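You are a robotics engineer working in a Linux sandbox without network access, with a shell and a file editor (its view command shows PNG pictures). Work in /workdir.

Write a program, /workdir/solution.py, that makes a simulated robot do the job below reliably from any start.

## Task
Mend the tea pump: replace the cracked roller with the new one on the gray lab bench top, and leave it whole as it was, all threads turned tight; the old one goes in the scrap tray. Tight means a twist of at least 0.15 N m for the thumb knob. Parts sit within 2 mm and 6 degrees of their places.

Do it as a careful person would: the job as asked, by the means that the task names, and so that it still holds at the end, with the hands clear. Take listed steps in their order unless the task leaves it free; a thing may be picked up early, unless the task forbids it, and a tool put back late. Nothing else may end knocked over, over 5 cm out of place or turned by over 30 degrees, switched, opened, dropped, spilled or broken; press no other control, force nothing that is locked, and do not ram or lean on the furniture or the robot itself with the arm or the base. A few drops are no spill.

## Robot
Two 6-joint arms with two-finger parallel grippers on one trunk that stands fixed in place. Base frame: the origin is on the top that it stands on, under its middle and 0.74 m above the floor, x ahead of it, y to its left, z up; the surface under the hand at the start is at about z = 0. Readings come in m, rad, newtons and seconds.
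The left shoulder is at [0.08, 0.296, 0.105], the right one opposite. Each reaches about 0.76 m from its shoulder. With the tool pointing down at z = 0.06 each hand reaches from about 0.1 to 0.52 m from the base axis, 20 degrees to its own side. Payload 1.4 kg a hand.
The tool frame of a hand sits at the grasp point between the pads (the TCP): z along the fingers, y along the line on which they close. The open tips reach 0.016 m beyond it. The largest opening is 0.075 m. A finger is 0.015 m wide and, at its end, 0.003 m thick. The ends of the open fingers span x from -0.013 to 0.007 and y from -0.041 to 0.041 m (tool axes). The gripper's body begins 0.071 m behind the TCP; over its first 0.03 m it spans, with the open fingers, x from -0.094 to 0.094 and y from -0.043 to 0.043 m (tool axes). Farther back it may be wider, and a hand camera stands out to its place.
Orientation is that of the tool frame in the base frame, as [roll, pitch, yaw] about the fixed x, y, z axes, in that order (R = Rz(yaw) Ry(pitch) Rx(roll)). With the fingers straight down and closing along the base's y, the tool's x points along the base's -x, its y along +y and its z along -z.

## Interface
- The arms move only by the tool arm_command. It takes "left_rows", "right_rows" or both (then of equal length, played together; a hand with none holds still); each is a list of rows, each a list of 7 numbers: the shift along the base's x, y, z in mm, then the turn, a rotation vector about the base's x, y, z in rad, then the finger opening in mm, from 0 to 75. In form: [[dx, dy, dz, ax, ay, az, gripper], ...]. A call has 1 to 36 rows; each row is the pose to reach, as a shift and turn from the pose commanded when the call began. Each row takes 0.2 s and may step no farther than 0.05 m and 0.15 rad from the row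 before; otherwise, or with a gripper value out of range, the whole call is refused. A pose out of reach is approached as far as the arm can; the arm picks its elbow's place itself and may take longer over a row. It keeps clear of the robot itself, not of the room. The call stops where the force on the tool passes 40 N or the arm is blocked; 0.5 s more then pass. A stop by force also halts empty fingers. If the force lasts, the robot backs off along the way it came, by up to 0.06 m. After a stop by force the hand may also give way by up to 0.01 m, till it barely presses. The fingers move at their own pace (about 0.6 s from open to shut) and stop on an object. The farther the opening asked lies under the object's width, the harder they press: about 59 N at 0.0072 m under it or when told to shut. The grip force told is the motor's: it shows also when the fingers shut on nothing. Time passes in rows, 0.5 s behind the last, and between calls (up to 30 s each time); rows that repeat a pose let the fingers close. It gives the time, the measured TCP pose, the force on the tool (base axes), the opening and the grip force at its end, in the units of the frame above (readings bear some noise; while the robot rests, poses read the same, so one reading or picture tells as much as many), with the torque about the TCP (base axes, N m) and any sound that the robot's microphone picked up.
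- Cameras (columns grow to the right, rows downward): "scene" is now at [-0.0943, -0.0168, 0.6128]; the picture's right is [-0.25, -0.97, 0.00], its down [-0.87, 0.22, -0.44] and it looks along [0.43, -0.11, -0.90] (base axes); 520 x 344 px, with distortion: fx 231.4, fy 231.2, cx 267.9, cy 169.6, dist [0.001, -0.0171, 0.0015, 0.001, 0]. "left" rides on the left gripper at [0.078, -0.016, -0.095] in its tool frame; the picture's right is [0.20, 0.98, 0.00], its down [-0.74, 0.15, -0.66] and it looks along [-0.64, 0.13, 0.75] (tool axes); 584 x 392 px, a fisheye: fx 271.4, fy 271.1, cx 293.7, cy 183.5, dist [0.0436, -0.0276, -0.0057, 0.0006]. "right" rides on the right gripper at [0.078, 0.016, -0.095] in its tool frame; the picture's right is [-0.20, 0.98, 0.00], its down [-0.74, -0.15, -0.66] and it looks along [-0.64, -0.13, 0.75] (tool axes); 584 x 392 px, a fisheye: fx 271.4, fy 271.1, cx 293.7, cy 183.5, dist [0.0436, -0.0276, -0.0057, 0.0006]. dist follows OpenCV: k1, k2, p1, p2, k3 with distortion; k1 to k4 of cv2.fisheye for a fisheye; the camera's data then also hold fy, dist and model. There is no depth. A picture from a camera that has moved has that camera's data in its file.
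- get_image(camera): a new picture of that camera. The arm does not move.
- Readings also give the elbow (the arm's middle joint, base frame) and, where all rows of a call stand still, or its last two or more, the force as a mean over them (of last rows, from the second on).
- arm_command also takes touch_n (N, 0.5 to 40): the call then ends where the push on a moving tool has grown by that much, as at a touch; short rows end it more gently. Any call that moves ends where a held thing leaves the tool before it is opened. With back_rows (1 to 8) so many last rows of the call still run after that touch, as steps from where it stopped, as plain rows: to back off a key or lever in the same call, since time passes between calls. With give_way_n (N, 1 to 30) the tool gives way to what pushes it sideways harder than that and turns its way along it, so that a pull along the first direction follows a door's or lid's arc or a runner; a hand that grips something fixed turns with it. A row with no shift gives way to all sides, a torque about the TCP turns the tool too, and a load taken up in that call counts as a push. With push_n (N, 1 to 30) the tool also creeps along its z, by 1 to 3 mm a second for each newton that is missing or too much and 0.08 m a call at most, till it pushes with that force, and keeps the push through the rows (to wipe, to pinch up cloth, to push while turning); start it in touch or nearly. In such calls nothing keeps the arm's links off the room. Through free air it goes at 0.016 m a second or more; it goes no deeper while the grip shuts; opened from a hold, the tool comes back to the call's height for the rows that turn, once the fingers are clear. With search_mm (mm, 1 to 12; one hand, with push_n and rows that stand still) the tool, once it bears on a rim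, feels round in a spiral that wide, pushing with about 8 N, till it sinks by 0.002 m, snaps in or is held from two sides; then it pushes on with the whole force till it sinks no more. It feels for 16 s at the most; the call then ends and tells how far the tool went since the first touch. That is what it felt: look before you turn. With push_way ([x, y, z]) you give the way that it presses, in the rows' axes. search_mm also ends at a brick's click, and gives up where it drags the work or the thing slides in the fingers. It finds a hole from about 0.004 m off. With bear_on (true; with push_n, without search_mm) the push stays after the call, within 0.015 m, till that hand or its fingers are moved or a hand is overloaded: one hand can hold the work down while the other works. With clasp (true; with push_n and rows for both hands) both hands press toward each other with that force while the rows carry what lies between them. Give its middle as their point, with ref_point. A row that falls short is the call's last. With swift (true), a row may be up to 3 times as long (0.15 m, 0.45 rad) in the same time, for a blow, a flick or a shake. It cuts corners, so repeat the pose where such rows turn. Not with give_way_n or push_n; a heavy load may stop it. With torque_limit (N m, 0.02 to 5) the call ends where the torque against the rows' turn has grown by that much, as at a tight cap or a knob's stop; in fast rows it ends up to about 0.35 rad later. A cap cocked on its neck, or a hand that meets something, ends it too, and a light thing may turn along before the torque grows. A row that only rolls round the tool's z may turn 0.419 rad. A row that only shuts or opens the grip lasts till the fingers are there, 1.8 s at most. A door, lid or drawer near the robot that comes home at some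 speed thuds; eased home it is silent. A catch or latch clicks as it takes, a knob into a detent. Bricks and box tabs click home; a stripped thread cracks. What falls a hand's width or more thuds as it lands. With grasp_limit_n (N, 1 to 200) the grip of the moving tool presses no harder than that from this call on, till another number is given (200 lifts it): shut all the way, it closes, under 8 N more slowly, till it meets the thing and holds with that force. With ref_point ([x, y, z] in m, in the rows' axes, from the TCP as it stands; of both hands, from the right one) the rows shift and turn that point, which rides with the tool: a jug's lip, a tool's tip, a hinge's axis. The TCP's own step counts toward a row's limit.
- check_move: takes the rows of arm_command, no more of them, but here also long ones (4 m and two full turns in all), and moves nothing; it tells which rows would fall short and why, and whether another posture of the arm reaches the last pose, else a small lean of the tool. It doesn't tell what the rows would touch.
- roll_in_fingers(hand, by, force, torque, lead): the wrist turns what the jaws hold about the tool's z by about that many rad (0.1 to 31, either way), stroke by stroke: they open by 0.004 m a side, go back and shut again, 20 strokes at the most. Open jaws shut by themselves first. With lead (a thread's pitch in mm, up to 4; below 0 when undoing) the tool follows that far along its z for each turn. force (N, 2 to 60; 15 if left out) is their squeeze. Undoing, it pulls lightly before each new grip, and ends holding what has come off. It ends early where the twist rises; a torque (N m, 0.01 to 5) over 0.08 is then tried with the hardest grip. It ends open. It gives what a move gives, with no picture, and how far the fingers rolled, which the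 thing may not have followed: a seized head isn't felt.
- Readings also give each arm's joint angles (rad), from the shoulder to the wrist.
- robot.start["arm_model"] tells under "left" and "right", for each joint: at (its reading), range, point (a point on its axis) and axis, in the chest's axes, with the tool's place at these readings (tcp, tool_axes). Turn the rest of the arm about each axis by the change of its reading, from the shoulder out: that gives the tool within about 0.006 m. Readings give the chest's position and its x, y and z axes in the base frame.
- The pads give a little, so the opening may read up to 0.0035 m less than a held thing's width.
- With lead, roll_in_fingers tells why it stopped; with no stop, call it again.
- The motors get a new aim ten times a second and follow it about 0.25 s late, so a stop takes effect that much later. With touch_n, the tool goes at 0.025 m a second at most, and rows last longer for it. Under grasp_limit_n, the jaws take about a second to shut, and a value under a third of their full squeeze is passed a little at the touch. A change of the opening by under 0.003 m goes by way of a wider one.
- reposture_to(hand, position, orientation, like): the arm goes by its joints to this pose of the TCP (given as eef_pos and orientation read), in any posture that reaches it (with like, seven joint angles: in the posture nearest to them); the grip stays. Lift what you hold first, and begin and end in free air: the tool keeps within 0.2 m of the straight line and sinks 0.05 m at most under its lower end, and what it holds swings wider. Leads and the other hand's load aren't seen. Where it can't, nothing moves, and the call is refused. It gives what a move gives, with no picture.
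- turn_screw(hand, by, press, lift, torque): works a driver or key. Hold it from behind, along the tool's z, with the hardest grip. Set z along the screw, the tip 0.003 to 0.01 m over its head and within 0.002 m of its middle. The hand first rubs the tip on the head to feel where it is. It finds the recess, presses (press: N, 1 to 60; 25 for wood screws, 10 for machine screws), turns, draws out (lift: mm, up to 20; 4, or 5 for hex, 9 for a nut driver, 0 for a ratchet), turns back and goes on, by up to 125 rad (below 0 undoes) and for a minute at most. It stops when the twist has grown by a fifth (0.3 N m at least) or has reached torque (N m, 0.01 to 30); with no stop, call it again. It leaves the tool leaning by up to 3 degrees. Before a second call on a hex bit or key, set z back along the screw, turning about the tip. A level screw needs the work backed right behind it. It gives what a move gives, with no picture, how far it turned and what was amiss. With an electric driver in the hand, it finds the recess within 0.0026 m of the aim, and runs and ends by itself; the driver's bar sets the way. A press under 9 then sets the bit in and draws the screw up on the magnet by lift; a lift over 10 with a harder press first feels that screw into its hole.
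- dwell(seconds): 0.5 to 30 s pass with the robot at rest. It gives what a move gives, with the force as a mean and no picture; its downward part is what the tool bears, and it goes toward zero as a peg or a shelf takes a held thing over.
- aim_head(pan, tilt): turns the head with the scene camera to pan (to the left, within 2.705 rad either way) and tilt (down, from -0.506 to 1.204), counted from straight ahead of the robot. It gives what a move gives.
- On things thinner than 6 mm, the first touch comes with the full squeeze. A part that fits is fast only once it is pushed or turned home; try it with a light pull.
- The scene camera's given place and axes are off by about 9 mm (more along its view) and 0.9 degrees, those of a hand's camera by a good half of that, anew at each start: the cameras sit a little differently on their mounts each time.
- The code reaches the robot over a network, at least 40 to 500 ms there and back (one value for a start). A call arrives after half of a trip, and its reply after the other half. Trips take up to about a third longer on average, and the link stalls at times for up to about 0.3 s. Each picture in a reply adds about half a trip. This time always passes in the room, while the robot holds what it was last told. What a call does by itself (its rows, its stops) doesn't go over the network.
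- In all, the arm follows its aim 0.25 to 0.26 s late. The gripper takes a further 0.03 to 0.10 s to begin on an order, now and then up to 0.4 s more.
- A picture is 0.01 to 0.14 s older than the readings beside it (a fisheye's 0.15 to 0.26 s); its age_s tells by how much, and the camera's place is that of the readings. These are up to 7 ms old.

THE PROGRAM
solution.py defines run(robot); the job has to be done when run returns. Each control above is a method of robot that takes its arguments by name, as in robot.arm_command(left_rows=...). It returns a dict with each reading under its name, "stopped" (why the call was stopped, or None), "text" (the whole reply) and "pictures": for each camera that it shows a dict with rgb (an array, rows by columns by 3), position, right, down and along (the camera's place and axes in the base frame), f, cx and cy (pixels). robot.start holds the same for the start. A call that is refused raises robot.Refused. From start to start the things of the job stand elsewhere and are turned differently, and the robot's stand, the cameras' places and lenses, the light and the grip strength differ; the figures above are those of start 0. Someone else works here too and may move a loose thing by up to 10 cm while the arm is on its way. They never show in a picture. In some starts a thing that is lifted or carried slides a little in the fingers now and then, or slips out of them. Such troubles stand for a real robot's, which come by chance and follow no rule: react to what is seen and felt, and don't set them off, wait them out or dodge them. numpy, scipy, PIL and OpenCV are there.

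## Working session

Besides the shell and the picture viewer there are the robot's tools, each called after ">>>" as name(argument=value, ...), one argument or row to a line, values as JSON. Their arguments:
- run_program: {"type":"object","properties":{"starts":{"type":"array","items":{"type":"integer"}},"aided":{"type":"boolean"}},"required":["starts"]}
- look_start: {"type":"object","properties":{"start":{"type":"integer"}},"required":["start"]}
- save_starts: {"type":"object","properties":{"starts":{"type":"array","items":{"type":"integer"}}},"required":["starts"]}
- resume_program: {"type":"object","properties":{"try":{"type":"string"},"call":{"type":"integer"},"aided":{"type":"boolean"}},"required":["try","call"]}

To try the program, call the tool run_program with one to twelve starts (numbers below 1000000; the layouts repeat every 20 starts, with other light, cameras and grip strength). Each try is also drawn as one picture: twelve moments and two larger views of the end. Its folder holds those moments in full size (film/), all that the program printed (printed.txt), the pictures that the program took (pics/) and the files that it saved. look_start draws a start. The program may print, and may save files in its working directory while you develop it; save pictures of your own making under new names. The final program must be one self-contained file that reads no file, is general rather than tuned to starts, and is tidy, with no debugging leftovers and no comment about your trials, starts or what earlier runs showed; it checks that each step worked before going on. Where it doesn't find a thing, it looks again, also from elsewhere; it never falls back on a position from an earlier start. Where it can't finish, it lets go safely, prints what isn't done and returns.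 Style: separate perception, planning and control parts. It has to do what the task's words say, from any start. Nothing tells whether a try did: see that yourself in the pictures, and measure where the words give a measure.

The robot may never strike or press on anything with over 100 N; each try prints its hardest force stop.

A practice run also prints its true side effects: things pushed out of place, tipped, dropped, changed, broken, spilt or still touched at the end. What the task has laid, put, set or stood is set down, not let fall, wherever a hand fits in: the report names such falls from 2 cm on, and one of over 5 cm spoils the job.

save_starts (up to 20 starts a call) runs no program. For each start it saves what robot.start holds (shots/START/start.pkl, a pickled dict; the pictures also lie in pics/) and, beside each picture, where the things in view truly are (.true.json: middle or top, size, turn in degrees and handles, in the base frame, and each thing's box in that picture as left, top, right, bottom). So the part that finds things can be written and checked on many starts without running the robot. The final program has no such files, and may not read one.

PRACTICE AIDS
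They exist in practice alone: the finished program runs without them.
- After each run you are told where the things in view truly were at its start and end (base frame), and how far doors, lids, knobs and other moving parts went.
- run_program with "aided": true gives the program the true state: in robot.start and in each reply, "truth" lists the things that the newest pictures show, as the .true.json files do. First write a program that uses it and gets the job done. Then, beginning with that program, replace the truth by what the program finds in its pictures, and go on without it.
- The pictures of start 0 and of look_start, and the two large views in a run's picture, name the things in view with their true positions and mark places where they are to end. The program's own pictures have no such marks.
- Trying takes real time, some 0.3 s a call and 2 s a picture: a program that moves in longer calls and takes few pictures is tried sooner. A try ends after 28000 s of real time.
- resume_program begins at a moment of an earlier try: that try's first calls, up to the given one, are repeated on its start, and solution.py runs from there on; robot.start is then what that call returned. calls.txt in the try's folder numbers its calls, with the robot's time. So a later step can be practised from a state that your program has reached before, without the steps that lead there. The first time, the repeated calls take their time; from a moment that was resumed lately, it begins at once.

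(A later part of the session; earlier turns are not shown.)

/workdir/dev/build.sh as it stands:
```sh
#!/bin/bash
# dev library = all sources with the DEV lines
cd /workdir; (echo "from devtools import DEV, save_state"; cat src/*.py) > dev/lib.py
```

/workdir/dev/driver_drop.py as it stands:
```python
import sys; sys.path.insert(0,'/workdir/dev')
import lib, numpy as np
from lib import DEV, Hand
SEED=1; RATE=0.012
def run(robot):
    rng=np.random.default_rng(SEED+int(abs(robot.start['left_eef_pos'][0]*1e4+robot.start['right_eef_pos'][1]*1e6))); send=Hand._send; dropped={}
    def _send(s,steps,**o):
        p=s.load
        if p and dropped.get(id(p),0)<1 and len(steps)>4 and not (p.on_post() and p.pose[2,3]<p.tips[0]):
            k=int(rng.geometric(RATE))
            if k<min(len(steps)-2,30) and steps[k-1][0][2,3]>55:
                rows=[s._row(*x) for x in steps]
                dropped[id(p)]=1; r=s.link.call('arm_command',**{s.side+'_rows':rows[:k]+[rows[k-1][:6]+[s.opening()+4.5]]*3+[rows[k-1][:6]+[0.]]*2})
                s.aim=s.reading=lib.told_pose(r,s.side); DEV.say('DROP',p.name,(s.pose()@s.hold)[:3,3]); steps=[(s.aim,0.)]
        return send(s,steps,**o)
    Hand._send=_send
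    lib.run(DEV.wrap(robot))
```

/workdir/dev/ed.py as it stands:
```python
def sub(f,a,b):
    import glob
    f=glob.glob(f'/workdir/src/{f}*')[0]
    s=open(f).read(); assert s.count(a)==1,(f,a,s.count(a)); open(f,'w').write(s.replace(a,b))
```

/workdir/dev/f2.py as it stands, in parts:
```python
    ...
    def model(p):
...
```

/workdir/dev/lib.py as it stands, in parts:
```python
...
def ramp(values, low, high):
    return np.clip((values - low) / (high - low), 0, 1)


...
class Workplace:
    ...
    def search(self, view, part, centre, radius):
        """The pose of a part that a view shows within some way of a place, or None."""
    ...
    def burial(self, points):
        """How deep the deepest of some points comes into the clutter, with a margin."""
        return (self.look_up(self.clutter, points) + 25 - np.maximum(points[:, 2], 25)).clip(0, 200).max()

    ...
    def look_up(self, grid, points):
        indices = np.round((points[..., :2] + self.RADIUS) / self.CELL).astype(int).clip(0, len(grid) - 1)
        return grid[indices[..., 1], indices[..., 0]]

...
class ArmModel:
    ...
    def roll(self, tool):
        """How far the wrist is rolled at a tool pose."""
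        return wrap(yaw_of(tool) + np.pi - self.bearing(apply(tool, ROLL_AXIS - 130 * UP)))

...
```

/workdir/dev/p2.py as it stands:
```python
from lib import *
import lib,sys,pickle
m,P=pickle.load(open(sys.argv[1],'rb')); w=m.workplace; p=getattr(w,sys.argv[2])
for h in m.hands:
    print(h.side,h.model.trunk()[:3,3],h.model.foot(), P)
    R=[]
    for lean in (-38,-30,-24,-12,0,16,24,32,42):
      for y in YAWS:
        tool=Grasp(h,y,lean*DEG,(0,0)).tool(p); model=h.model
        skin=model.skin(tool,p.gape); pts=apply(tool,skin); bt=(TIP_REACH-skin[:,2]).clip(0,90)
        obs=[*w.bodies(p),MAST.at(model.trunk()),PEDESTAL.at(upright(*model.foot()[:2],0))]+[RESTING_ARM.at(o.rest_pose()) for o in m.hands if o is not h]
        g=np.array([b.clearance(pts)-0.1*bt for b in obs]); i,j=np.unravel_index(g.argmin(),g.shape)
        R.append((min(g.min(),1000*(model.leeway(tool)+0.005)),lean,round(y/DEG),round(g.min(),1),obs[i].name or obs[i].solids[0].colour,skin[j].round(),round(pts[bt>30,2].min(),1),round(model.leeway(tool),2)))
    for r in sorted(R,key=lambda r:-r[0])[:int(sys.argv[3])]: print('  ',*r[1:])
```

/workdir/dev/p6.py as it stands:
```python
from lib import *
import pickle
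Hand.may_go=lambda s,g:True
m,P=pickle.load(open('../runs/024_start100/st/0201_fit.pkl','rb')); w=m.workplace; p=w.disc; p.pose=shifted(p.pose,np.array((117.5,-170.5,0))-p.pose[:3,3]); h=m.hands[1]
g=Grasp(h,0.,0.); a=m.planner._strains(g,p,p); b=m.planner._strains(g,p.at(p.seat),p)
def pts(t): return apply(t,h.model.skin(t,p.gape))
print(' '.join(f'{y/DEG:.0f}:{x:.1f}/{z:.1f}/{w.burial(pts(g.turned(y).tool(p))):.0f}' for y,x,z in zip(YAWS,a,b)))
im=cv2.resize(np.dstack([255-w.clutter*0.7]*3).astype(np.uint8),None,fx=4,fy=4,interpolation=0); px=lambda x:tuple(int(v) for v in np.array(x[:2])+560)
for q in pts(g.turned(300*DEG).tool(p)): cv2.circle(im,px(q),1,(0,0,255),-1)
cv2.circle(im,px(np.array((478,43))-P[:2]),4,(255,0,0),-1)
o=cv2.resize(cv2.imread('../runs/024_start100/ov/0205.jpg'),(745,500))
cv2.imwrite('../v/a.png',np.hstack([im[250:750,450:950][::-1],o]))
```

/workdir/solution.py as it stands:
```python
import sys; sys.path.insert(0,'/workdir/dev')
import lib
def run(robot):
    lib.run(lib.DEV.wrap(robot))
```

View /workdir/v/a.png

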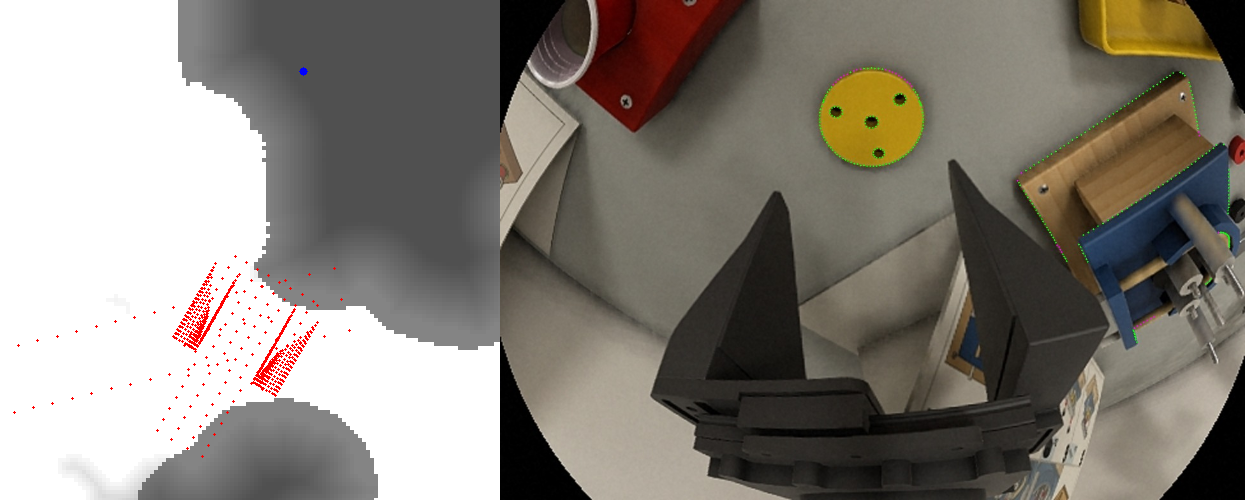

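```bash
cd /workdir/dev; python - <<'E'
from ed import sub
sub('35','''    def distance_to(self, cells):''','''    def intrusion(self, points):
        """How far some points would push the clutter aside."""
        return self.look_up(self.depth, points[points[:, 2] < self.look_up(self.clutter, points)]).max(initial=0)

    def distance_to(self, cells):''')
sub('50','''        return (2 * ramp(leeway, 0.1, 0) + 5 * ramp(gaps, 10, 0).mean() + 0.04 * self.workplace.burial(points)
                + 0.15 * model.roll(tool) ** 2 + 1.5 * ramp(reach, 380, 500))''','''        crowding = 5 * ramp(gaps, 10, 0).mean() + 0.04 * self.workplace.burial(points) + 0.08 * self.workplace.intrusion(points)
        return crowding + 2 * ramp(leeway, 0.1, 0) + 0.15 * model.roll(tool) ** 2 + 1.5 * ramp(reach, 380, 500)''')
E
bash build.sh; python p6.py; sed -i 's/RATE=0.012/RATE=0.016/' driver_drop.py; cp driver_drop.py ../solution.py; rm -rf ../runs/01[0-5]*/raw ../runs/01[0-5]*/pics
```

```text
0:9.0/0.9/141 15:9.8/1.1/128 30:inf/inf/107 45:inf/inf/143 60:inf/1.1/151 75:inf/1.0/151 90:inf/0.9/166 105:inf/0.7/175 120:inf/0.5/175 135:9.9/inf/166 150:9.3/inf/159 165:8.6/0.7/150 180:9.0/inf/159 195:9.7/inf/169 210:9.3/inf/175 225:8.7/inf/175 240:6.5/inf/159 255:6.8/inf/151 270:7.3/inf/151 285:6.7/2.3/134 300:7.4/0.5/130 315:7.9/inf/130 330:8.8/inf/141 345:8.2/0.8/137
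```

>>> run_program(
  starts=[112,113,114,115,116,117,118,119,120,122,127,131],
  aided=true,
)

```text
start 112: the program ran to its end; ended at 542 s after 203 calls; force stops 3, the hardest at 45 N; side effects: none; picture: runs/025_start112/film.png
truly, at the start (base frame, m): roller middle [0.066, -0.065, 0.012], turned -85.0 degrees; rotor disc middle [0.185, -0.075, 0.093], turned -90.0 degrees; bearing bridge middle [0.185, -0.075, 0.112], turned -90.0 degrees; thumb knob middle [0.185, -0.019, 0.123], turned -90.0 degrees; thumb knob middle [0.185, -0.131, 0.123], turned -90.0 degrees; cracked roller middle [0.166, -0.075, 0.077], turned -90.0 degrees; scrap tray top [0.168, -0.233, 0.004], turned -89.0 degrees; sample cup middle [0.335, -0.383, 0.049], turned -90.0 degrees; sample cup middle [0.335, -0.458, 0.049], turned -90.0 degrees; cup lid middle [0.23, -0.377, 0.007], turned -90.0 degrees; leaflet middle [0.458, 0.074, 0.133], turned -103.0 degrees; sample cup middle [0.335, -0.533, 0.049], turned -90.0 degrees; scrap tray middle [0.168, -0.233, 0.013], turned -89.0 degrees; leaflet middle [0.529, -0.595, 0.133], turned -90.0 degrees; sample cup middle [0.335, -0.608, 0.049], turned -90.0 degrees; tasting board middle [0.185, -0.595, 0.016], turned -90.0 degrees
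truly, at the end (base frame, m): roller middle [0.066, -0.065, 0.012], turned -85.0 degrees; rotor disc middle [0.185, -0.075, 0.093], turned -90.0 degrees; bearing bridge middle [0.185, -0.075, 0.112], turned -90.0 degrees; thumb knob middle [0.234, 0.069, 0.007], turned -143.0 degrees; thumb knob middle [0.185, -0.131, 0.123], turned -90.0 degrees; cracked roller middle [0.166, -0.075, 0.077], turned -90.0 degrees; scrap tray top [0.168, -0.233, 0.004], turned -89.0 degrees; sample cup middle [0.335, -0.383, 0.049], turned -90.0 degrees; cup lid middle [0.23, -0.377, 0.007], turned -90.0 degrees; scrap tray middle [0.168, -0.233, 0.013], turned -89.0 degrees; sample cup middle [0.335, -0.458, 0.049], turned -90.0 degrees; cup lid middle [0.143, -0.377, 0.007], turned -90.0 degrees; sample cup middle [0.335, -0.533, 0.049], turned -90.0 degrees; leaflet middle [0.458, 0.074, 0.133], turned -103.0 degrees; sample cup middle [0.335, -0.608, 0.049], turned -90.0 degrees; tasting board middle [0.185, -0.595, 0.016], turned -90.0 degrees
Setback: the thumb knob left the fingers.
Setback: the left hand was stopped: stopped in row 3 (left hand): the force on the tool passed its limit at 40 N (the readings are from after the stop); the commanded pose is now the measured one.
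Setback: the left hand was stopped: stopped in row 2 (left hand): the force on the tool passed its limit at 45 N (the readings are from after the stop); the commanded pose is now the measured one.
Setback: the left hand was stopped: stopped in row 3 (left hand): the force on the tool passed its limit at 40 N (the readings are from after the stop); the commanded pose is now the measured one.
Setback: the thumb knob keeps moving.
Not done: taking off the thumb knob; taking off the thumb knob; taking off the bridge; taking off the shaft collar; taking off the rotor disc; finding the cracked roller; scrapping the cracked roller; fitting the new roller; fitting the rotor disc; fitting the shaft collar; fitting the bridge; fitting the thumb knob; fitting the thumb knob.

start 113: the program ran to its end; ended at 646 s after 145 calls; force stops 0; side effects: none; picture: runs/025_start113/film.png
truly, at the start (base frame, m): roller middle [0.159, 0.051, 0.012], turned -124.0 degrees; rotor disc middle [0.285, 0.075, 0.093], turned -90.0 degrees; bearing bridge middle [0.285, 0.075, 0.112], turned -90.0 degrees; thumb knob middle [0.285, 0.131, 0.123], turned -90.0 degrees; thumb knob middle [0.285, 0.019, 0.123], turned -90.0 degrees; cracked roller middle [0.266, 0.075, 0.077], turned -90.0 degrees; scrap tray top [0.289, -0.097, 0.004], turned -62.0 degrees; sample cup middle [0.435, -0.308, 0.049], turned -90.0 degrees; sample cup middle [0.435, -0.233, 0.049], turned -90.0 degrees; sample cup middle [0.435, -0.383, 0.049], turned -90.0 degrees; cup lid middle [0.33, -0.227, 0.007], turned -90.0 degrees; sample cup middle [0.435, -0.458, 0.049], turned -90.0 degrees; cup lid middle [0.243, -0.227, 0.007], turned -90.0 degrees; tasting board middle [0.285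, -0.445, 0.016], turned -90.0 degrees; scrap tray middle [0.289, -0.097, 0.013], turned -62.0 degrees; leaflet middle [0.557, 0.084, 0.133], turned -88.0 degrees
truly, at the end (base frame, m): roller middle [0.159, 0.051, 0.012], turned -124.0 degrees; roller middle [0.294, 0.059, 0.077], turned -90.0 degrees; roller middle [0.294, 0.091, 0.077], turned -90.0 degrees; rotor disc middle [0.285, 0.075, 0.093], turned -90.0 degrees; bearing bridge middle [0.285, 0.075, 0.112], turned -90.0 degrees; thumb knob middle [0.284, 0.234, 0.007], turned -47.0 degrees; thumb knob middle [0.25, 0.014, 0.067], turned 11.0 degrees; cracked roller middle [0.266, 0.075, 0.077], turned -90.0 degrees; scrap tray top [0.289, -0.097, 0.004], turned -62.0 degrees; cup lid middle [0.243, -0.227, 0.007], turned -90.0 degrees; cup lid middle [0.33, -0.227, 0.007], turned -90.0 degrees; tasting board middle [0.285, -0.445, 0.016], turned -90.0 degrees; sample cup middle [0.435, -0.308, 0.049], turned -90.0 degrees; sample cup middle [0.435, -0.233, 0.049], turned -90.0 degrees; sample cup middle [0.435, -0.383, 0.049], turned -90.0 degrees; scrap tray middle [0.289, -0.097, 0.013], turned -62.0 degrees
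Setback: the thumb knob left the fingers.
Setback: the thumb knob left the fingers.
Setback: the thumb knob is not where it was.
Setback: the thumb knob is not where it was.
Setback: the thumb knob is not where it was.
Setback: the thumb knob is not where it was.
Not done: taking off the thumb knob; taking off the bridge; taking off the shaft collar; taking off the rotor disc; finding the cracked roller; scrapping the cracked roller; fitting the new roller; fitting the rotor disc; fitting the shaft collar; fitting the bridge; fitting the thumb knob; fitting the thumb knob.

start 114: the program ran to its end; ended at 1124 s after 433 calls; force stops 0; side effects: none; picture: runs/025_start114/film.png
truly, at the start (base frame, m): roller middle [0.257, 0.162, 0.012], turned -12.0 degrees; rotor disc middle [0.285, -0.025, 0.093], turned -90.0 degrees; bearing bridge middle [0.285, -0.025, 0.112], turned -90.0 degrees; thumb knob middle [0.285, 0.031, 0.123], turned -90.0 degrees; thumb knob middle [0.285, -0.081, 0.123], turned -90.0 degrees; cracked roller middle [0.266, -0.025, 0.077], turned -90.0 degrees; scrap tray top [0.297, -0.218, 0.004], turned -93.0 degrees; sample cup middle [0.435, -0.333, 0.049], turned -90.0 degrees; cup lid middle [0.33, -0.327, 0.007], turned -90.0 degrees; sample cup middle [0.435, -0.408, 0.049], turned -90.0 degrees; scrap tray middle [0.297, -0.218, 0.013], turned -93.0 degrees; cup lid middle [0.243, -0.327, 0.007], turned -90.0 degrees; sample cup middle [0.435, -0.483, 0.049], turned -90.0 degrees; leaflet middle [0.56, 0.106, 0.133], turned -87.0 degrees; sample cup middle [0.435, -0.558, 0.049], turned -90.0 degrees; tasting board middle [0.285, -0.545, 0.016], turned -90.0 degrees
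truly, at the end (base frame, m): roller middle [0.266, -0.025, 0.077], turned 4.0 degrees; roller middle [0.294, -0.041, 0.077], turned -90.0 degrees; roller middle [0.294, -0.008, 0.077], turned -90.0 degrees; rotor disc middle [0.285, -0.025, 0.093], turned -89.0 degrees; bearing bridge middle [0.285, -0.025, 0.112], turned -90.0 degrees; thumb knob middle [0.285, 0.031, 0.123], turned -37.0 degrees; thumb knob middle [0.285, -0.081, 0.123], turned -9.0 degrees; cracked roller middle [0.298, -0.219, 0.016], turned -60.0 degrees; scrap tray top [0.297, -0.22, 0.004], turned -92.0 degrees; cup lid middle [0.243, -0.327, 0.007], turned -90.0 degrees; cup lid middle [0.33, -0.327, 0.007], turned -90.0 degrees; scrap tray middle [0.297, -0.22, 0.013], turned -92.0 degrees; sample cup middle [0.435, -0.333, 0.049], turned -90.0 degrees; sample cup middle [0.435, -0.408, 0.049], turned -90.0 degrees; sample cup middle [0.435, -0.483, 0.049], turned -90.0 degrees; tasting board middle [0.285, -0.545, 0.016], turned -90.0 degrees
Setback: the thumb knob left the fingers.
Setback: the bridge left the fingers.
Setback: the shaft collar left the fingers.
Setback: the rotor disc left the fingers.
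The pump is mended.

start 115: the program ran to its end; ended at 1292 s after 519 calls; force stops 0; side effects: none; picture: runs/025_start115/film.png
truly, at the start (base frame, m): roller middle [0.176, -0.001, 0.012], turned 44.0 degrees; roller middle [0.294, 0.091, 0.077], turned -90.0 degrees; rotor disc middle [0.285, 0.075, 0.093], turned -90.0 degrees; bearing bridge middle [0.285, 0.075, 0.112], turned -90.0 degrees; thumb knob middle [0.285, 0.131, 0.123], turned -90.0 degrees; thumb knob middle [0.285, 0.019, 0.123], turned -90.0 degrees; cracked roller middle [0.266, 0.075, 0.077], turned -90.0 degrees; scrap tray top [0.297, -0.104, 0.004], turned 62.0 degrees; sample cup middle [0.435, -0.308, 0.049], turned -90.0 degrees; sample cup middle [0.435, -0.233, 0.049], turned -90.0 degrees; sample cup middle [0.435, -0.383, 0.049], turned -90.0 degrees; cup lid middle [0.33, -0.227, 0.007], turned -90.0 degrees; sample cup middle [0.435, -0.458, 0.049], turned -90.0 degrees; cup lid middle [0.243, -0.227, 0.007], turned -90.0 degrees; tasting board middle [0.285, -0.445, 0.016], turned -90.0 degrees; scrap tray middle [0.297, -0.104, 0.013], turned 62.0 degrees
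truly, at the end (base frame, m): roller middle [0.266, 0.075, 0.077], turned 119.0 degrees; roller middle [0.295, 0.059, 0.077], turned -90.0 degrees; roller middle [0.295, 0.091, 0.077], turned -90.0 degrees; rotor disc middle [0.285, 0.075, 0.093], turned -90.0 degrees; bearing bridge middle [0.285, 0.075, 0.112], turned -90.0 degrees; shaft collar middle [0.285, 0.075, 0.102], turned -104.0 degrees; thumb knob middle [0.285, 0.131, 0.123], turned 148.0 degrees; thumb knob middle [0.285, 0.019, 0.123], turned -44.0 degrees; cracked roller middle [0.297, -0.103, 0.016], turned -46.0 degrees; scrap tray top [0.297, -0.104, 0.004], turned 62.0 degrees; cup lid middle [0.243, -0.227, 0.007], turned -90.0 degrees; cup lid middle [0.33, -0.227, 0.007], turned -90.0 degrees; tasting board middle [0.285, -0.445, 0.016], turned -90.0 degrees; sample cup middle [0.435, -0.308, 0.049], turned -90.0 degrees; sample cup middle [0.435, -0.383, 0.049], turned -90.0 degrees; sample cup middle [0.435, -0.233, 0.049], turned -90.0 degrees
Setback: the thumb knob left the fingers.
Setback: the bridge left the fingers.
Setback: the rotor disc left the fingers.
Setback: the new roller left the fingers.
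Setback: the thumb knob is not where it was.
Setback: no hand gets at the thumb knob.
The pump is mended.

start 116: the program ran to its end; ended at 395 s after 104 calls; force stops 0; side effects: none; picture: runs/025_start116/film.png
truly, at the start (base frame, m): roller middle [0.431, 0.157, 0.012], turned -76.0 degrees; rotor disc middle [0.285, 0.075, 0.093], turned -90.0 degrees; bearing bridge middle [0.285, 0.075, 0.112], turned -90.0 degrees; thumb knob middle [0.285, 0.131, 0.123], turned -90.0 degrees; thumb knob middle [0.285, 0.019, 0.123], turned -90.0 degrees; cracked roller middle [0.266, 0.075, 0.077], turned -90.0 degrees; scrap tray top [0.286, -0.071, 0.004], turned -88.0 degrees; sample cup middle [0.435, -0.308, 0.049], turned -90.0 degrees; sample cup middle [0.435, -0.233, 0.049], turned -90.0 degrees; sample cup middle [0.435, -0.383, 0.049], turned -90.0 degrees; cup lid middle [0.33, -0.227, 0.007], turned -90.0 degrees; sample cup middle [0.435, -0.458, 0.049], turned -90.0 degrees; cup lid middle [0.243, -0.227, 0.007], turned -90.0 degrees; tasting board middle [0.285, -0.445, 0.016], turned -90.0 degrees; leaflet middle [0.596, 0.153, 0.133], turned -98.0 degrees; leaflet middle [0.629, -0.445, 0.133], turned -90.0 degrees
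truly, at the end (base frame, m): roller middle [0.431, 0.157, 0.012], turned -76.0 degrees; roller middle [0.294, 0.059, 0.077], turned -90.0 degrees; roller middle [0.294, 0.091, 0.077], turned -90.0 degrees; rotor disc middle [0.285, 0.075, 0.093], turned -90.0 degrees; bearing bridge middle [0.285, 0.075, 0.112], turned -90.0 degrees; shaft collar middle [0.285, 0.075, 0.102], turned -90.0 degrees; thumb knob middle [0.285, 0.407, 0.007], turned 40.0 degrees; thumb knob middle [0.285, 0.019, 0.123], turned -90.0 degrees; cracked roller middle [0.266, 0.075, 0.077], turned -90.0 degrees; scrap tray top [0.286, -0.071, 0.004], turned -88.0 degrees; cup lid middle [0.243, -0.227, 0.007], turned -90.0 degrees; cup lid middle [0.33, -0.227, 0.007], turned -90.0 degrees; tasting board middle [0.285, -0.445, 0.016], turned -90.0 degrees; sample cup middle [0.435, -0.308, 0.049], turned -90.0 degrees; sample cup middle [0.435, -0.233, 0.049], turned -90.0 degrees; sample cup middle [0.435, -0.383, 0.049], turned -90.0 degrees
Setback: the thumb knob left the fingers.
Setback: the thumb knob is not where it was.
Setback: the thumb knob is not where it was.
Setback: the thumb knob is not where it was.
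Setback: the thumb knob is not where it was.
Not done: taking off the thumb knob; taking off the thumb knob; taking off the bridge; taking off the shaft collar; taking off the rotor disc; finding the cracked roller; scrapping the cracked roller; fitting the new roller; fitting the rotor disc; fitting the shaft collar; fitting the bridge; fitting the thumb knob; fitting the thumb knob.

start 117: the program ran to its end; ended at 786 s after 343 calls; force stops 0; side effects: none; picture: runs/025_start117/film.png
truly, at the start (base frame, m): roller middle [0.137, 0.209, 0.012], turned -82.0 degrees; rotor disc middle [0.285, 0.075, 0.093], turned -90.0 degrees; bearing bridge middle [0.285, 0.075, 0.112], turned -90.0 degrees; thumb knob middle [0.285, 0.131, 0.123], turned -90.0 degrees; thumb knob middle [0.285, 0.019, 0.123], turned -90.0 degrees; cracked roller middle [0.266, 0.075, 0.077], turned -90.0 degrees; scrap tray top [0.205, -0.083, 0.004], turned -113.0 degrees; sample cup middle [0.435, -0.308, 0.049], turned -90.0 degrees; sample cup middle [0.435, -0.233, 0.049], turned -90.0 degrees; sample cup middle [0.435, -0.383, 0.049], turned -90.0 degrees; cup lid middle [0.33, -0.227, 0.007], turned -90.0 degrees; sample cup middle [0.435, -0.458, 0.049], turned -90.0 degrees; cup lid middle [0.243, -0.227, 0.007], turned -90.0 degrees; tasting board middle [0.285, -0.445, 0.016], turned -90.0 degrees; leaflet middle [0.629, -0.445, 0.133], turned -90.0 degrees; reusable straw middle [0.445, -0.558, 0.055], turned -90.0 degrees
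truly, at the end (base frame, m): roller middle [0.266, 0.075, 0.077], turned 128.0 degrees; roller middle [0.295, 0.059, 0.077], turned -90.0 degrees; roller middle [0.295, 0.092, 0.077], turned -90.0 degrees; rotor disc middle [0.285, 0.075, 0.093], turned -90.0 degrees; bearing bridge middle [0.269, 0.203, 0.004], turned -22.0 degrees; shaft collar middle [0.285, 0.075, 0.102], turned -86.0 degrees; thumb knob middle [0.172, 0.074, 0.007], turned -132.0 degrees; thumb knob middle [0.359, 0.267, 0.007], turned 42.0 degrees; cracked roller middle [0.207, -0.083, 0.016], turned 90.0 degrees; scrap tray top [0.205, -0.083, 0.004], turned -113.0 degrees; cup lid middle [0.243, -0.227, 0.007], turned -90.0 degrees; cup lid middle [0.33, -0.227, 0.007], turned -90.0 degrees; tasting board middle [0.285, -0.445, 0.016], turned -90.0 degrees; sample cup middle [0.435, -0.308, 0.049], turned -90.0 degrees; sample cup middle [0.435, -0.233, 0.049], turned -90.0 degrees; sample cup middle [0.435, -0.383, 0.049], turned -90.0 degrees
Setback: the rotor disc left the fingers.
Setback: the shaft collar left the fingers.
Setback: the bridge left the fingers.
Setback: no hand gets at the bridge.
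Setback: no hand gets at the bridge.
Setback: no hand gets at the bridge.
Setback: no hand gets at the bridge.
Not done: fitting the bridge; fitting the thumb knob; fitting the thumb knob.

start 118: the program ran to its end; ended at 1339 s after 513 calls; force stops 0; side effects: none; picture: runs/025_start118/film.png
truly, at the start (base frame, m): roller middle [0.28, 0.106, 0.012], turned -137.0 degrees; rotor disc middle [0.285, -0.025, 0.093], turned -90.0 degrees; bearing bridge middle [0.285, -0.025, 0.112], turned -90.0 degrees; thumb knob middle [0.285, 0.031, 0.123], turned -90.0 degrees; thumb knob middle [0.285, -0.081, 0.123], turned -90.0 degrees; cracked roller middle [0.266, -0.025, 0.077], turned -90.0 degrees; scrap tray top [0.284, -0.174, 0.004], turned -113.0 degrees; sample cup middle [0.435, -0.333, 0.049], turned -90.0 degrees; cup lid middle [0.33, -0.327, 0.007], turned -90.0 degrees; sample cup middle [0.435, -0.408, 0.049], turned -90.0 degrees; cup lid middle [0.243, -0.327, 0.007], turned -90.0 degrees; scrap tray middle [0.284, -0.174, 0.013], turned -113.0 degrees; sample cup middle [0.435, -0.483, 0.049], turned -90.0 degrees; sample cup middle [0.435, -0.558, 0.049], turned -90.0 degrees; tasting board middle [0.285, -0.545, 0.016], turned -90.0 degrees; leaflet middle [0.579, -0.054, 0.133], turned -99.0 degrees
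truly, at the end (base frame, m): roller middle [0.266, -0.025, 0.077], turned -137.0 degrees; roller middle [0.295, -0.041, 0.077], turned -90.0 degrees; roller middle [0.294, -0.009, 0.077], turned -90.0 degrees; rotor disc middle [0.285, -0.025, 0.093], turned -90.0 degrees; bearing bridge middle [0.284, -0.024, 0.112], turned -90.0 degrees; shaft collar middle [0.285, -0.025, 0.102], turned -60.0 degrees; thumb knob middle [0.285, -0.081, 0.123], turned -69.0 degrees; cracked roller middle [0.285, -0.174, 0.016], turned 135.0 degrees; scrap tray top [0.284, -0.174, 0.004], turned -113.0 degrees; cup lid middle [0.243, -0.327, 0.007], turned -90.0 degrees; cup lid middle [0.33, -0.327, 0.007], turned -90.0 degrees; scrap tray middle [0.284, -0.174, 0.013], turned -113.0 degrees; sample cup middle [0.435, -0.333, 0.049], turned -90.0 degrees; sample cup middle [0.435, -0.408, 0.049], turned -90.0 degrees; tasting board middle [0.285, -0.545, 0.016], turned -90.0 degrees; sample cup middle [0.435, -0.483, 0.049], turned -90.0 degrees
Setback: the bridge left the fingers.
Setback: the thumb knob is not where it was.
Setback: the thumb knob left the fingers.
Setback: the thumb knob is not where it was.
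Setback: the way is out of the left hand's reach.
Setback: the way is out of the left hand's reach.
Setback: the way is out of the left hand's reach.
Setback: the way is out of the left hand's reach.
Not done: fitting the thumb knob.

start 119: the program ran to its end; ended at 1179 s after 442 calls; force stops 0; side effects: none; picture: runs/025_start119/film.png
truly, at the start (base frame, m): roller middle [0.156, 0.099, 0.012], turned -159.0 degrees; rotor disc middle [0.285, 0.075, 0.093], turned -90.0 degrees; bearing bridge middle [0.285, 0.075, 0.112], turned -90.0 degrees; thumb knob middle [0.285, 0.131, 0.123], turned -90.0 degrees; thumb knob middle [0.285, 0.019, 0.123], turned -90.0 degrees; scrap tray top [0.224, -0.09, 0.004], turned 59.0 degrees; sample cup middle [0.435, -0.308, 0.049], turned -90.0 degrees; sample cup middle [0.435, -0.233, 0.049], turned -90.0 degrees; sample cup middle [0.435, -0.383, 0.049], turned -90.0 degrees; cup lid middle [0.33, -0.227, 0.007], turned -90.0 degrees; sample cup middle [0.435, -0.458, 0.049], turned -90.0 degrees; cup lid middle [0.243, -0.227, 0.007], turned -90.0 degrees; tasting board middle [0.285, -0.445, 0.016], turned -90.0 degrees; leaflet middle [0.629, -0.445, 0.133], turned -90.0 degrees; reusable straw middle [0.445, -0.558, 0.055], turned -90.0 degrees; leaflet middle [0.519, 0.036, 0.133], turned -100.0 degrees
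truly, at the end (base frame, m): roller middle [0.266, 0.075, 0.077], turned 125.0 degrees; roller middle [0.295, 0.058, 0.077], turned -90.0 degrees; roller middle [0.294, 0.092, 0.077], turned -90.0 degrees; rotor disc middle [0.285, 0.075, 0.093], turned -90.0 degrees; bearing bridge middle [0.284, 0.075, 0.112], turned -90.0 degrees; thumb knob middle [0.285, 0.131, 0.123], turned -62.0 degrees; thumb knob middle [0.285, 0.019, 0.123], turned -138.0 degrees; cracked roller middle [0.223, -0.091, 0.016], turned 88.0 degrees; scrap tray top [0.224, -0.09, 0.004], turned 59.0 degrees; cup lid middle [0.243, -0.227, 0.007], turned -90.0 degrees; cup lid middle [0.33, -0.227, 0.007], turned -90.0 degrees; sample cup middle [0.435, -0.308, 0.049], turned -90.0 degrees; tasting board middle [0.285, -0.445, 0.016], turned -90.0 degrees; sample cup middle [0.435, -0.233, 0.049], turned -90.0 degrees; sample cup middle [0.435, -0.383, 0.049], turned -90.0 degrees; sample cup middle [0.435, -0.458, 0.049], turned -90.0 degrees
Setback: the bridge left the fingers.
Setback: the thumb knob left the fingers.
The pump is mended.

start 120: the program ran to its end; ended at 997 s after 363 calls; force stops 0; side effects: none; picture: runs/025_start120/film.png
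truly, at the start (base frame, m): roller middle [0.278, 0.053, 0.012], turned 44.0 degrees; rotor disc middle [0.285, -0.075, 0.093], turned -90.0 degrees; bearing bridge middle [0.285, -0.075, 0.112], turned -90.0 degrees; thumb knob middle [0.285, -0.019, 0.123], turned -90.0 degrees; thumb knob middle [0.285, -0.131, 0.123], turned -90.0 degrees; cracked roller middle [0.266, -0.075, 0.077], turned -90.0 degrees; scrap tray top [0.22, -0.221, 0.004], turned -118.0 degrees; sample cup middle [0.435, -0.383, 0.049], turned -90.0 degrees; cup lid middle [0.33, -0.377, 0.007], turned -90.0 degrees; sample cup middle [0.435, -0.458, 0.049], turned -90.0 degrees; leaflet middle [0.478, 0.043, 0.133], turned -91.0 degrees; cup lid middle [0.243, -0.377, 0.007], turned -90.0 degrees; scrap tray middle [0.22, -0.221, 0.013], turned -118.0 degrees; sample cup middle [0.435, -0.533, 0.049], turned -90.0 degrees; sample cup middle [0.435, -0.608, 0.049], turned -90.0 degrees; tasting board middle [0.285, -0.595, 0.016], turned -90.0 degrees
truly, at the end (base frame, m): roller middle [0.266, -0.075, 0.077], turned 59.0 degrees; roller middle [0.295, -0.091, 0.077], turned -89.0 degrees; rotor disc middle [0.285, -0.075, 0.093], turned -89.0 degrees; bearing bridge middle [0.285, -0.075, 0.112], turned -90.0 degrees; shaft collar middle [0.285, -0.075, 0.102], turned -87.0 degrees; thumb knob middle [0.285, -0.019, 0.123], turned -35.0 degrees; thumb knob middle [0.285, -0.131, 0.123], turned -66.0 degrees; cracked roller middle [0.22, -0.221, 0.016], turned -75.0 degrees; scrap tray top [0.22, -0.221, 0.004], turned -118.0 degrees; cup lid middle [0.243, -0.377, 0.007], turned -90.0 degrees; scrap tray middle [0.22, -0.221, 0.013], turned -118.0 degrees; cup lid middle [0.33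, -0.377, 0.007], turned -90.0 degrees; sample cup middle [0.435, -0.383, 0.049], turned -90.0 degrees; sample cup middle [0.435, -0.458, 0.049], turned -90.0 degrees; sample cup middle [0.435, -0.533, 0.049], turned -90.0 degrees; tasting board middle [0.285, -0.595, 0.016], turned -90.0 degrees
The pump is mended.

start 122: the program ran to its end; ended at 1466 s after 555 calls; force stops 0; side effects: none; picture: runs/025_start122/film.png
truly, at the start (base frame, m): roller middle [0.297, -0.102, 0.012], turned 107.0 degrees; rotor disc middle [0.185, -0.125, 0.093], turned -90.0 degrees; bearing bridge middle [0.185, -0.125, 0.112], turned -90.0 degrees; thumb knob middle [0.185, -0.069, 0.123], turned -90.0 degrees; thumb knob middle [0.185, -0.181, 0.123], turned -90.0 degrees; scrap tray top [0.231, -0.276, 0.004], turned -81.0 degrees; sample cup middle [0.335, -0.433, 0.049], turned -90.0 degrees; scrap tray middle [0.231, -0.276, 0.013], turned -81.0 degrees; sample cup middle [0.335, -0.508, 0.049], turned -90.0 degrees; cup lid middle [0.23, -0.427, 0.007], turned -90.0 degrees; leaflet middle [0.465, -0.007, 0.133], turned -79.0 degrees; sample cup middle [0.335, -0.583, 0.049], turned -90.0 degrees; cup lid middle [0.143, -0.427, 0.007], turned -90.0 degrees; leaflet middle [0.529, -0.645, 0.133], turned -90.0 degrees; sample cup middle [0.335, -0.658, 0.049], turned -90.0 degrees; tasting board middle [0.185, -0.645, 0.016], turned -90.0 degrees
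truly, at the end (base frame, m): roller middle [0.166, -0.125, 0.077], turned -96.0 degrees; roller middle [0.195, -0.142, 0.077], turned -90.0 degrees; roller middle [0.194, -0.109, 0.077], turned -90.0 degrees; rotor disc middle [0.185, -0.125, 0.093], turned -90.0 degrees; bearing bridge middle [0.185, -0.126, 0.112], turned -90.0 degrees; shaft collar middle [0.185, -0.125, 0.102], turned 9.0 degrees; thumb knob middle [0.185, -0.069, 0.123], turned -122.0 degrees; thumb knob middle [0.185, -0.181, 0.123], turned 69.0 degrees; cracked roller middle [0.232, -0.276, 0.016], turned -163.0 degrees; scrap tray top [0.231, -0.276, 0.004], turned -81.0 degrees; scrap tray middle [0.231, -0.276, 0.013], turned -81.0 degrees; sample cup middle [0.335, -0.433, 0.049], turned -90.0 degrees; cup lid middle [0.23, -0.427, 0.007], turned -90.0 degrees; cup lid middle [0.143, -0.427, 0.007], turned -90.0 degrees; sample cup middle [0.335, -0.508, 0.049], turned -90.0 degrees; sample cup middle [0.335, -0.583, 0.049], turned -90.0 degrees
Setback: the thumb knob left the fingers.
Setback: the shaft collar left the fingers.
Setback: the rotor disc left the fingers.
Setback: the new roller left the fingers.
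Setback: no hand gets at the new roller.
Setback: the thumb knob left the fingers.
The pump is mended.

start 127: the program ran to its end; ended at 817 s after 253 calls; force stops 0; side effects: none; picture: runs/025_start127/film.png
truly, at the start (base frame, m): roller middle [0.184, 0.128, 0.012], turned -130.0 degrees; rotor disc middle [0.235, -0.125, 0.093], turned -90.0 degrees; bearing bridge middle [0.235, -0.125, 0.112], turned -90.0 degrees; thumb knob middle [0.235, -0.069, 0.123], turned -90.0 degrees; thumb knob middle [0.235, -0.181, 0.123], turned -90.0 degrees; cracked roller middle [0.216, -0.125, 0.077], turned -90.0 degrees; scrap tray top [0.233, -0.32, 0.004], turned -74.0 degrees; scrap tray middle [0.233, -0.32, 0.013], turned -74.0 degrees; sample cup middle [0.385, -0.433, 0.049], turned -90.0 degrees; cup lid middle [0.28, -0.427, 0.007], turned -90.0 degrees; cup lid middle [0.193, -0.427, 0.007], turned -90.0 degrees; sample cup middle [0.385, -0.508, 0.049], turned -90.0 degrees; leaflet middle [0.484, -0.132, 0.133], turned -98.0 degrees; sample cup middle [0.385, -0.583, 0.049], turned -90.0 degrees; tasting board middle [0.235, -0.645, 0.016], turned -90.0 degrees; sample cup middle [0.385, -0.658, 0.049], turned -90.0 degrees
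truly, at the end (base frame, m): roller middle [0.184, 0.128, 0.012], turned -130.0 degrees; roller middle [0.244, -0.141, 0.077], turned -90.0 degrees; roller middle [0.244, -0.109, 0.077], turned -65.0 degrees; rotor disc middle [0.26, -0.091, 0.086], turned -55.0 degrees; bearing bridge middle [0.156, 0.019, 0.004], turned -120.0 degrees; shaft collar middle [0.124, -0.141, 0.005], turned 30.0 degrees; thumb knob middle [0.203, 0.02, 0.007], turned -101.0 degrees; thumb knob middle [0.25, 0.004, 0.007], turned -92.0 degrees; cracked roller middle [0.216, -0.125, 0.077], turned -90.0 degrees; scrap tray top [0.233, -0.32, 0.004], turned -74.0 degrees; scrap tray middle [0.233, -0.32, 0.013], turned -74.0 degrees; cup lid middle [0.28, -0.427, 0.007], turned -90.0 degrees; cup lid middle [0.193, -0.427, 0.007], turned -90.0 degrees; sample cup middle [0.385, -0.433, 0.049], turned -90.0 degrees; sample cup middle [0.385, -0.508, 0.049], turned -90.0 degrees; leaflet middle [0.484, -0.132, 0.133], turned -98.0 degrees
Setback: the bridge left the fingers.
Setback: the bridge is not where it was.
Setback: the rotor disc left the fingers.
Setback: the rotor disc is not where it was.
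Setback: the rotor disc is not where it was.
Setback: the rotor disc is not where it was.
Setback: the rotor disc is not where it was.
Not done: taking off the rotor disc; finding the cracked roller; scrapping the cracked roller; fitting the new roller; fitting the rotor disc; fitting the shaft collar; fitting the bridge; fitting the thumb knob; fitting the thumb knob.

start 131: the program ran to its end; ended at 1107 s after 361 calls; force stops 0; side effects: none; picture: runs/025_start131/film.png
truly, at the start (base frame, m): roller middle [0.306, 0.084, 0.012], turned -102.0 degrees; rotor disc middle [0.235, -0.075, 0.093], turned -90.0 degrees; bearing bridge middle [0.235, -0.075, 0.112], turned -90.0 degrees; thumb knob middle [0.235, -0.019, 0.123], turned -90.0 degrees; thumb knob middle [0.235, -0.131, 0.123], turned -90.0 degrees; cracked roller middle [0.216, -0.075, 0.077], turned -90.0 degrees; scrap tray top [0.269, -0.242, 0.004], turned -73.0 degrees; sample cup middle [0.385, -0.383, 0.049], turned -90.0 degrees; sample cup middle [0.385, -0.458, 0.049], turned -90.0 degrees; scrap tray middle [0.269, -0.242, 0.013], turned -73.0 degrees; cup lid middle [0.28, -0.377, 0.007], turned -90.0 degrees; sample cup middle [0.385, -0.533, 0.049], turned -90.0 degrees; cup lid middle [0.193, -0.377, 0.007], turned -90.0 degrees; leaflet middle [0.455, -0.015, 0.133], turned -88.0 degrees; sample cup middle [0.385, -0.608, 0.049], turned -90.0 degrees; leaflet middle [0.579, -0.595, 0.133], turned -90.0 degrees
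truly, at the end (base frame, m): roller middle [0.216, -0.075, 0.077], turned -73.0 degrees; roller middle [0.244, -0.091, 0.077], turned -90.0 degrees; roller middle [0.244, -0.058, 0.077], turned -90.0 degrees; rotor disc middle [0.265, -0.072, 0.082], turned -100.0 degrees; bearing bridge middle [0.14, 0.038, 0.004], turned -90.0 degrees; shaft collar middle [0.106, -0.091, 0.005], turned -91.0 degrees; thumb knob middle [0.187, 0.069, 0.007], turned -104.0 degrees; thumb knob middle [0.251, 0.052, 0.007], turned 21.0 degrees; cracked roller middle [0.272, -0.242, 0.016], turned -135.0 degrees; scrap tray top [0.269, -0.242, 0.004], turned -73.0 degrees; cup lid middle [0.28, -0.377, 0.007], turned -90.0 degrees; scrap tray middle [0.269, -0.242, 0.013], turned -73.0 degrees; sample cup middle [0.385, -0.383, 0.049], turned -90.0 degrees; cup lid middle [0.193, -0.377, 0.007], turned -90.0 degrees; sample cup middle [0.385, -0.458, 0.049], turned -90.0 degrees; sample cup middle [0.385, -0.533, 0.049], turned -90.0 degrees
Setback: the thumb knob left the fingers.
Setback: the rotor disc left the fingers.
Setback: the rotor disc is not where it was.
Setback: the rotor disc is not where it was.
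Setback: the rotor disc is not where it was.
Setback: the rotor disc is not in sight.
Not done: fitting the rotor disc; fitting the shaft collar; fitting the bridge; fitting the thumb knob; fitting the thumb knob.
```

```bash
cd /workdir/dev; cat > lg.py <<'E'
"""Compact log excerpt: lg.py run from to"""
import sys,re
a,b=int(sys.argv[2]),int(sys.argv[3]); out=[]; best=None
for l in open(f'/workdir/runs/{sys.argv[1]}/log.txt'):
    c=int(l[1:l.index(']')]); l=re.sub(r' +',' ',re.sub(r'(-?\d\d+)\.\d*',r'\1',l.strip()))
    if not a<=c<=b or ' lag ' in l: continue
    if '] refine' in l:
        k=re.search(r' (\d+) (\d+) ',l); s=int(k[1])-1.5*(int(k[2])-int(k[1]))
        if best is None or s>best[0]: best=(s,l)
        continue
    if best: print(best[1][:150]); best=None
    print(re.sub(r'innov \[.*?\] ','',l)[:150])
E
grep "DROP\|MISHAP" ../runs/025_start112/log.txt | cut -c1-60; python lg.py 025_start112 48 85
```

```text
[51] DROP thumb knob [ 48.38 143.73 140.63]
[52] MISHAP the thumb knob left the fingers
[83] MISHAP the left hand was stopped: stopped in row 3 (lef
[115] MISHAP the left hand was stopped: stopped in row 2 (le
[146] MISHAP the left hand was stopped: stopped in row 3 (le
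[200] MISHAP the thumb knob keeps moving
[48] took thumb knob 22 [-0.32 -0. -1.64]
[50] look left 162 207 at [ -2.28 55 151]
[50] hold 32 36 [ 1.31 -0.25 0.3 0.11 0.44 0.01] [ 0.61 54 134 -0.13 0.56 -0.53] TRUE [ 0. 54 141] -9.0 1
[50] release [ 48 144 0.05 0.53 0.16 -120 ] 2.97
[51] TEXT arm_command heard: thud
[51] DROP thumb knob [ 48 143 140]
[52] MISHAP the thumb knob left the fingers
[56] look left 213 228 at [ 46 143 170]
[56] refine thumb knob 67 68 0.0 [ 49 144 6.67] -0.01 0.01 TRUE [ 49 144 7.] -143 0
[56] plan thumb knob ('left', 0, 8, (0, 0)) 3.69
[58] look left 67 77 at [ 51 147 82]
[58] refine thumb knob 63 68 0.0 [ 48 143 6.6 ] -120 0.01 TRUE [ 49 144 7.] -143 0
[60] look left 30 32 at [ 50 145 40]
[60] refine thumb knob 56 68 0.0 [ 49 142 6.47] -120 0.42 TRUE [ 49 144 7.] -143 0
[64] settled [-0.86 -0.41 2.81]
[66] look left 0 32 at [ 49 143 33]
[66] refine thumb knob 56 68 0.0 [ 48 144 2.64] -120 0.79 TRUE [ 49 144 7.] -143 0
[66] plan thumb knob ('left', 0, 8, (0, 0)) 3.86
[68] look left 60 79 at [ 47 146 75]
[68] refine thumb knob 63 68 0.0 [ 49 144 6.73] -120 0.01 TRUE [ 49 144 7.] -143 0
[70] look left 32 33 at [ 49 145 40]
[70] refine thumb knob 51 68 0.0 [ 49 144 6.45] -120 0.49 TRUE [ 49 144 7.] -143 0
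[74] settled [-0.93 -1.89 3.1 ]
[76] look left 0 33 at [ 48 142 32]
[76] refine thumb knob 57 68 0.0 [ 48 145 2.86] -120 0.45 TRUE [ 49 144 7.] -143 0
[76] plan thumb knob ('left', 345, 8, (0, 0)) 3.72
[78] look left 109 132 at [ 50 148 75 ]
[78] refine thumb knob 65 68 0.0 [ 48 143 7.05] -120 0.01 TRUE [ 49 144 7.] -143 0
[80] look left 83 111 at [ 51 145 52]
[80] refine thumb knob 64 68 0.0 [ 48 143 6.79] -120 0.01 TRUE [ 49 144 7.] -143 0
[83] TEXT arm_command stops so far: 1, the hardest at 40 N | stopped in row 3 (left hand): the force on the tool passed its limit at 40 N (the reading
[83] MISHAP the left hand was stopped: stopped in row 3 (left hand): the force on the tool passed its limit at 40 N (the readings are from after the s
[84] TEXT arm_command stops so far: 1, the hardest at 40 N
[85] TEXT arm_command stops so far: 1, the hardest at 40 N
```

```bash
cd /workdir/dev; for s in 113 116 117 118 127 131; do grep "DROP\|MISHAP" ../runs/025_start$s/log.txt | sed 's/MISHAP the//; s/  */ /g' | cut -c1-42 | tr '\n' ';'; echo; done
```

```text
[51] DROP thumb knob [ -0.09 159.12 118.92;[52] thumb knob left the fingers;[99] DROP thumb knob [-33.92 -60.98 141.71;[100] thumb knob left the fingers;[110] thumb knob is not where it was;[121] thumb knob is not where it was;[131] thumb knob is not where it was;[141] thumb knob is not where it was;
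[49] DROP thumb knob [ 3.87 77.59 141.61];[50] thumb knob left the fingers;[68] thumb knob is not where it was;[79] thumb knob is not where it was;[91] thumb knob is not where it was;[101] thumb knob is not where it was;
[143] DROP rotor disc [ -2.15 105.82 142.1;[144] rotor disc left the fingers;[264] DROP shaft collar [-128.34 64.46 59.;[265] shaft collar left the fingers;[323] DROP bridge [-17.36 133.37 142.86];[324] bridge left the fingers;[328] MISHAP no hand gets at the bridge;[332] MISHAP no hand gets at the bridge;[336] MISHAP no hand gets at the bridge;[340] MISHAP no hand gets at the bridge;
[278] DROP bridge [ -1.26 0.65 142.5 ];[279] bridge left the fingers;[345] thumb knob is not where it was;[363] DROP thumb knob [-88.92 7.32 141.62];[364] thumb knob left the fingers;[443] thumb knob is not where it was;[462] way is out of the left hand's reach;[479] way is out of the left hand's reach;[496] way is out of the left hand's reach;[513] way is out of the left hand's reach;
[104] DROP bridge [-78.71 144.64 73.42];[105] bridge left the fingers;[111] bridge is not where it was;[175] DROP rotor disc [ 2.73 16.83 144.15];[176] rotor disc left the fingers;[195] rotor disc is not where it was;[214] rotor disc is not where it was;[232] rotor disc is not where it was;[250] rotor disc is not where it was;
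[52] DROP thumb knob [-36.83 125.92 141.54;[53] thumb knob left the fingers;[238] DROP rotor disc [ 0.27 1.68 125.02];[239] rotor disc left the fingers;[274] rotor disc is not where it was;[308] rotor disc is not where it was;[322] rotor disc is not where it was;[358] rotor disc is not in sight;
```

```bash
cd /workdir/dev; python lg.py 025_start113 101 110; echo; python lg.py 025_start116 51 68; echo; python lg.py 025_start117 325 328; python p2.py ../runs/025_start117/st/0328_mishap.pkl bridge 0
```

```text
[104] look left 154 168 at [-30 -60 169]
[104] refine thumb knob 62 68 0.0 [-35 -61 66] -0.01 0.01 TRUE [-35 -61 67] 11 0
[104] plan thumb knob ('left', 225, 0, (0, 0)) 3.82
[106] look left 59 60 at [-33 -62 137]
[106] refine thumb knob 36 36 0.0 [-34 -62 67] -20 0.0 TRUE [-35 -61 67] 11 0
[108] look left 16 16 at [-33 -62 94]
[108] refine thumb knob 12 12 0.0 [-34 -62 66] -20 0.0 TRUE [-35 -61 67] 11 0
[108] settled [ 0.37 0.35 -0.57]
[110] look left 16 16 at [-33 -64 81]
[110] refine thumb knob 7 8 0.0 [ -41 -139 11] 150 90 TRUE [-35 -61 67] 11 0
[110] MISHAP the thumb knob is not where it was

[54] look left 236 238 at [ 4.33 79 171]
[54] refine thumb knob 7 13 0.0 [-45 -89 5.92] 90 91 TRUE [ 0. -56 123] -90 0
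[56] look left 110 113 at [ 4.11 76 169]
[56] refine thumb knob 5 11 0.0 [ 45 -30 70] -179 91 TRUE [ 0. -56 123] -90 0
[58] look left 195 221 at [ 2.72 76 169]
[58] refine thumb knob 6 10 0.0 [26 9.99 85] -62 90 TRUE [ 0. -56 123] -90 0
[62] look left 0 0 at [ -5.51 324 171]
[62] refine thumb knob 68 68 0.0 [ 1.37 335 7. ] -0.02 179 TRUE [ 0. 332 7.] 40 180
[62] plan thumb knob ('left', 300, -38, (0, 0)) -6.48
[64] look left 0 0 at [ 4.7 329 80 ]
[64] refine thumb knob 51 53 0.0 [ 0.17 334 7.34] -15 171 TRUE [ 0. 332 7.] 40 180
[66] look left 0 0 at [ 1.47 327 37]
[66] refine thumb knob 61 68 0.0 [ 0.86 334 7.57] -15 172 TRUE [ 0. 332 7.] 40 180
[66] settled [-1.26 0.29 1.32]
[68] look left 0 0 at [ 2.58 328 19]
[68] refine thumb knob 28 60 0.0 [ 0.36 335 7.83] -15 172 TRUE [ 0. 332 7.] 40 180
[68] MISHAP the thumb knob is not where it was

[328] look left 228 234 at [-17 134 169]
[328] refine bridge 103 116 0.58 [-16 127 4.8 ] 67 0.04 TRUE [-16 128 4.] -22 0
[328] plan bridge None inf
[328] MISHAP no hand gets at the bridge
left [-274.64  -74.38   -0.1 ] [-213.66  225.25   63.99] [285.  75.   0.]
right [-280.36  -76.48    0.2 ] [-218.06 -376.25   64.25] [285.  75.   0.]
```

```bash
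cd /workdir/dev; python - <<'E'
import cv2,numpy as np
L=[('113','0108'),('113','0110'),('116','0068'),('117','0328'),('127','0195'),('131','0274')]
I=[cv2.resize(cv2.imread(f'../runs/025_start{a}/ov/{b}.jpg')[60:660,200:1000],(520,390),interpolation=cv2.INTER_AREA) for a,b in L]
cv2.imwrite('../v/a.png',np.vstack([np.hstack(I[:3]),np.hstack(I[3:])]))
E
sed -i 's/for y in YAWS:/for y in (YAWS[6::12] if p.name=="bridge" else YAWS):/' p2.py;  python p2.py ../runs/025_start117/st/0328_mishap.pkl bridge 4
```

```text
left [-274.64  -74.38   -0.1 ] [-213.66  225.25   63.99] [285.  75.   0.]
   24 270 -2.5 pump [-78. -48. -64.] 31.8 0.46
   16 270 -2.8 pump [-66. -48. -64.] 33.3 0.59
   0 270 -4.8 pump [-56. -41. -40.] 34.8 0.66
   -12 270 -9.2 pump [-47. -44. -48.] 27.6 0.47
right [-280.36  -76.48    0.2 ] [-218.06 -376.25   64.25] [285.  75.   0.]
   32 90 -35.4 arm [ -70.  -97. -136.] 29.8 -0.05
   32 270 -56.7 arm [ -70.   72. -265.] 29.8 -0.15
   42 90 -8.9 pump [  6.  46. -56.] 17.4 -0.16
   -12 270 -9.2 pump [-47. -44. -48.] 27.6 -0.17
```

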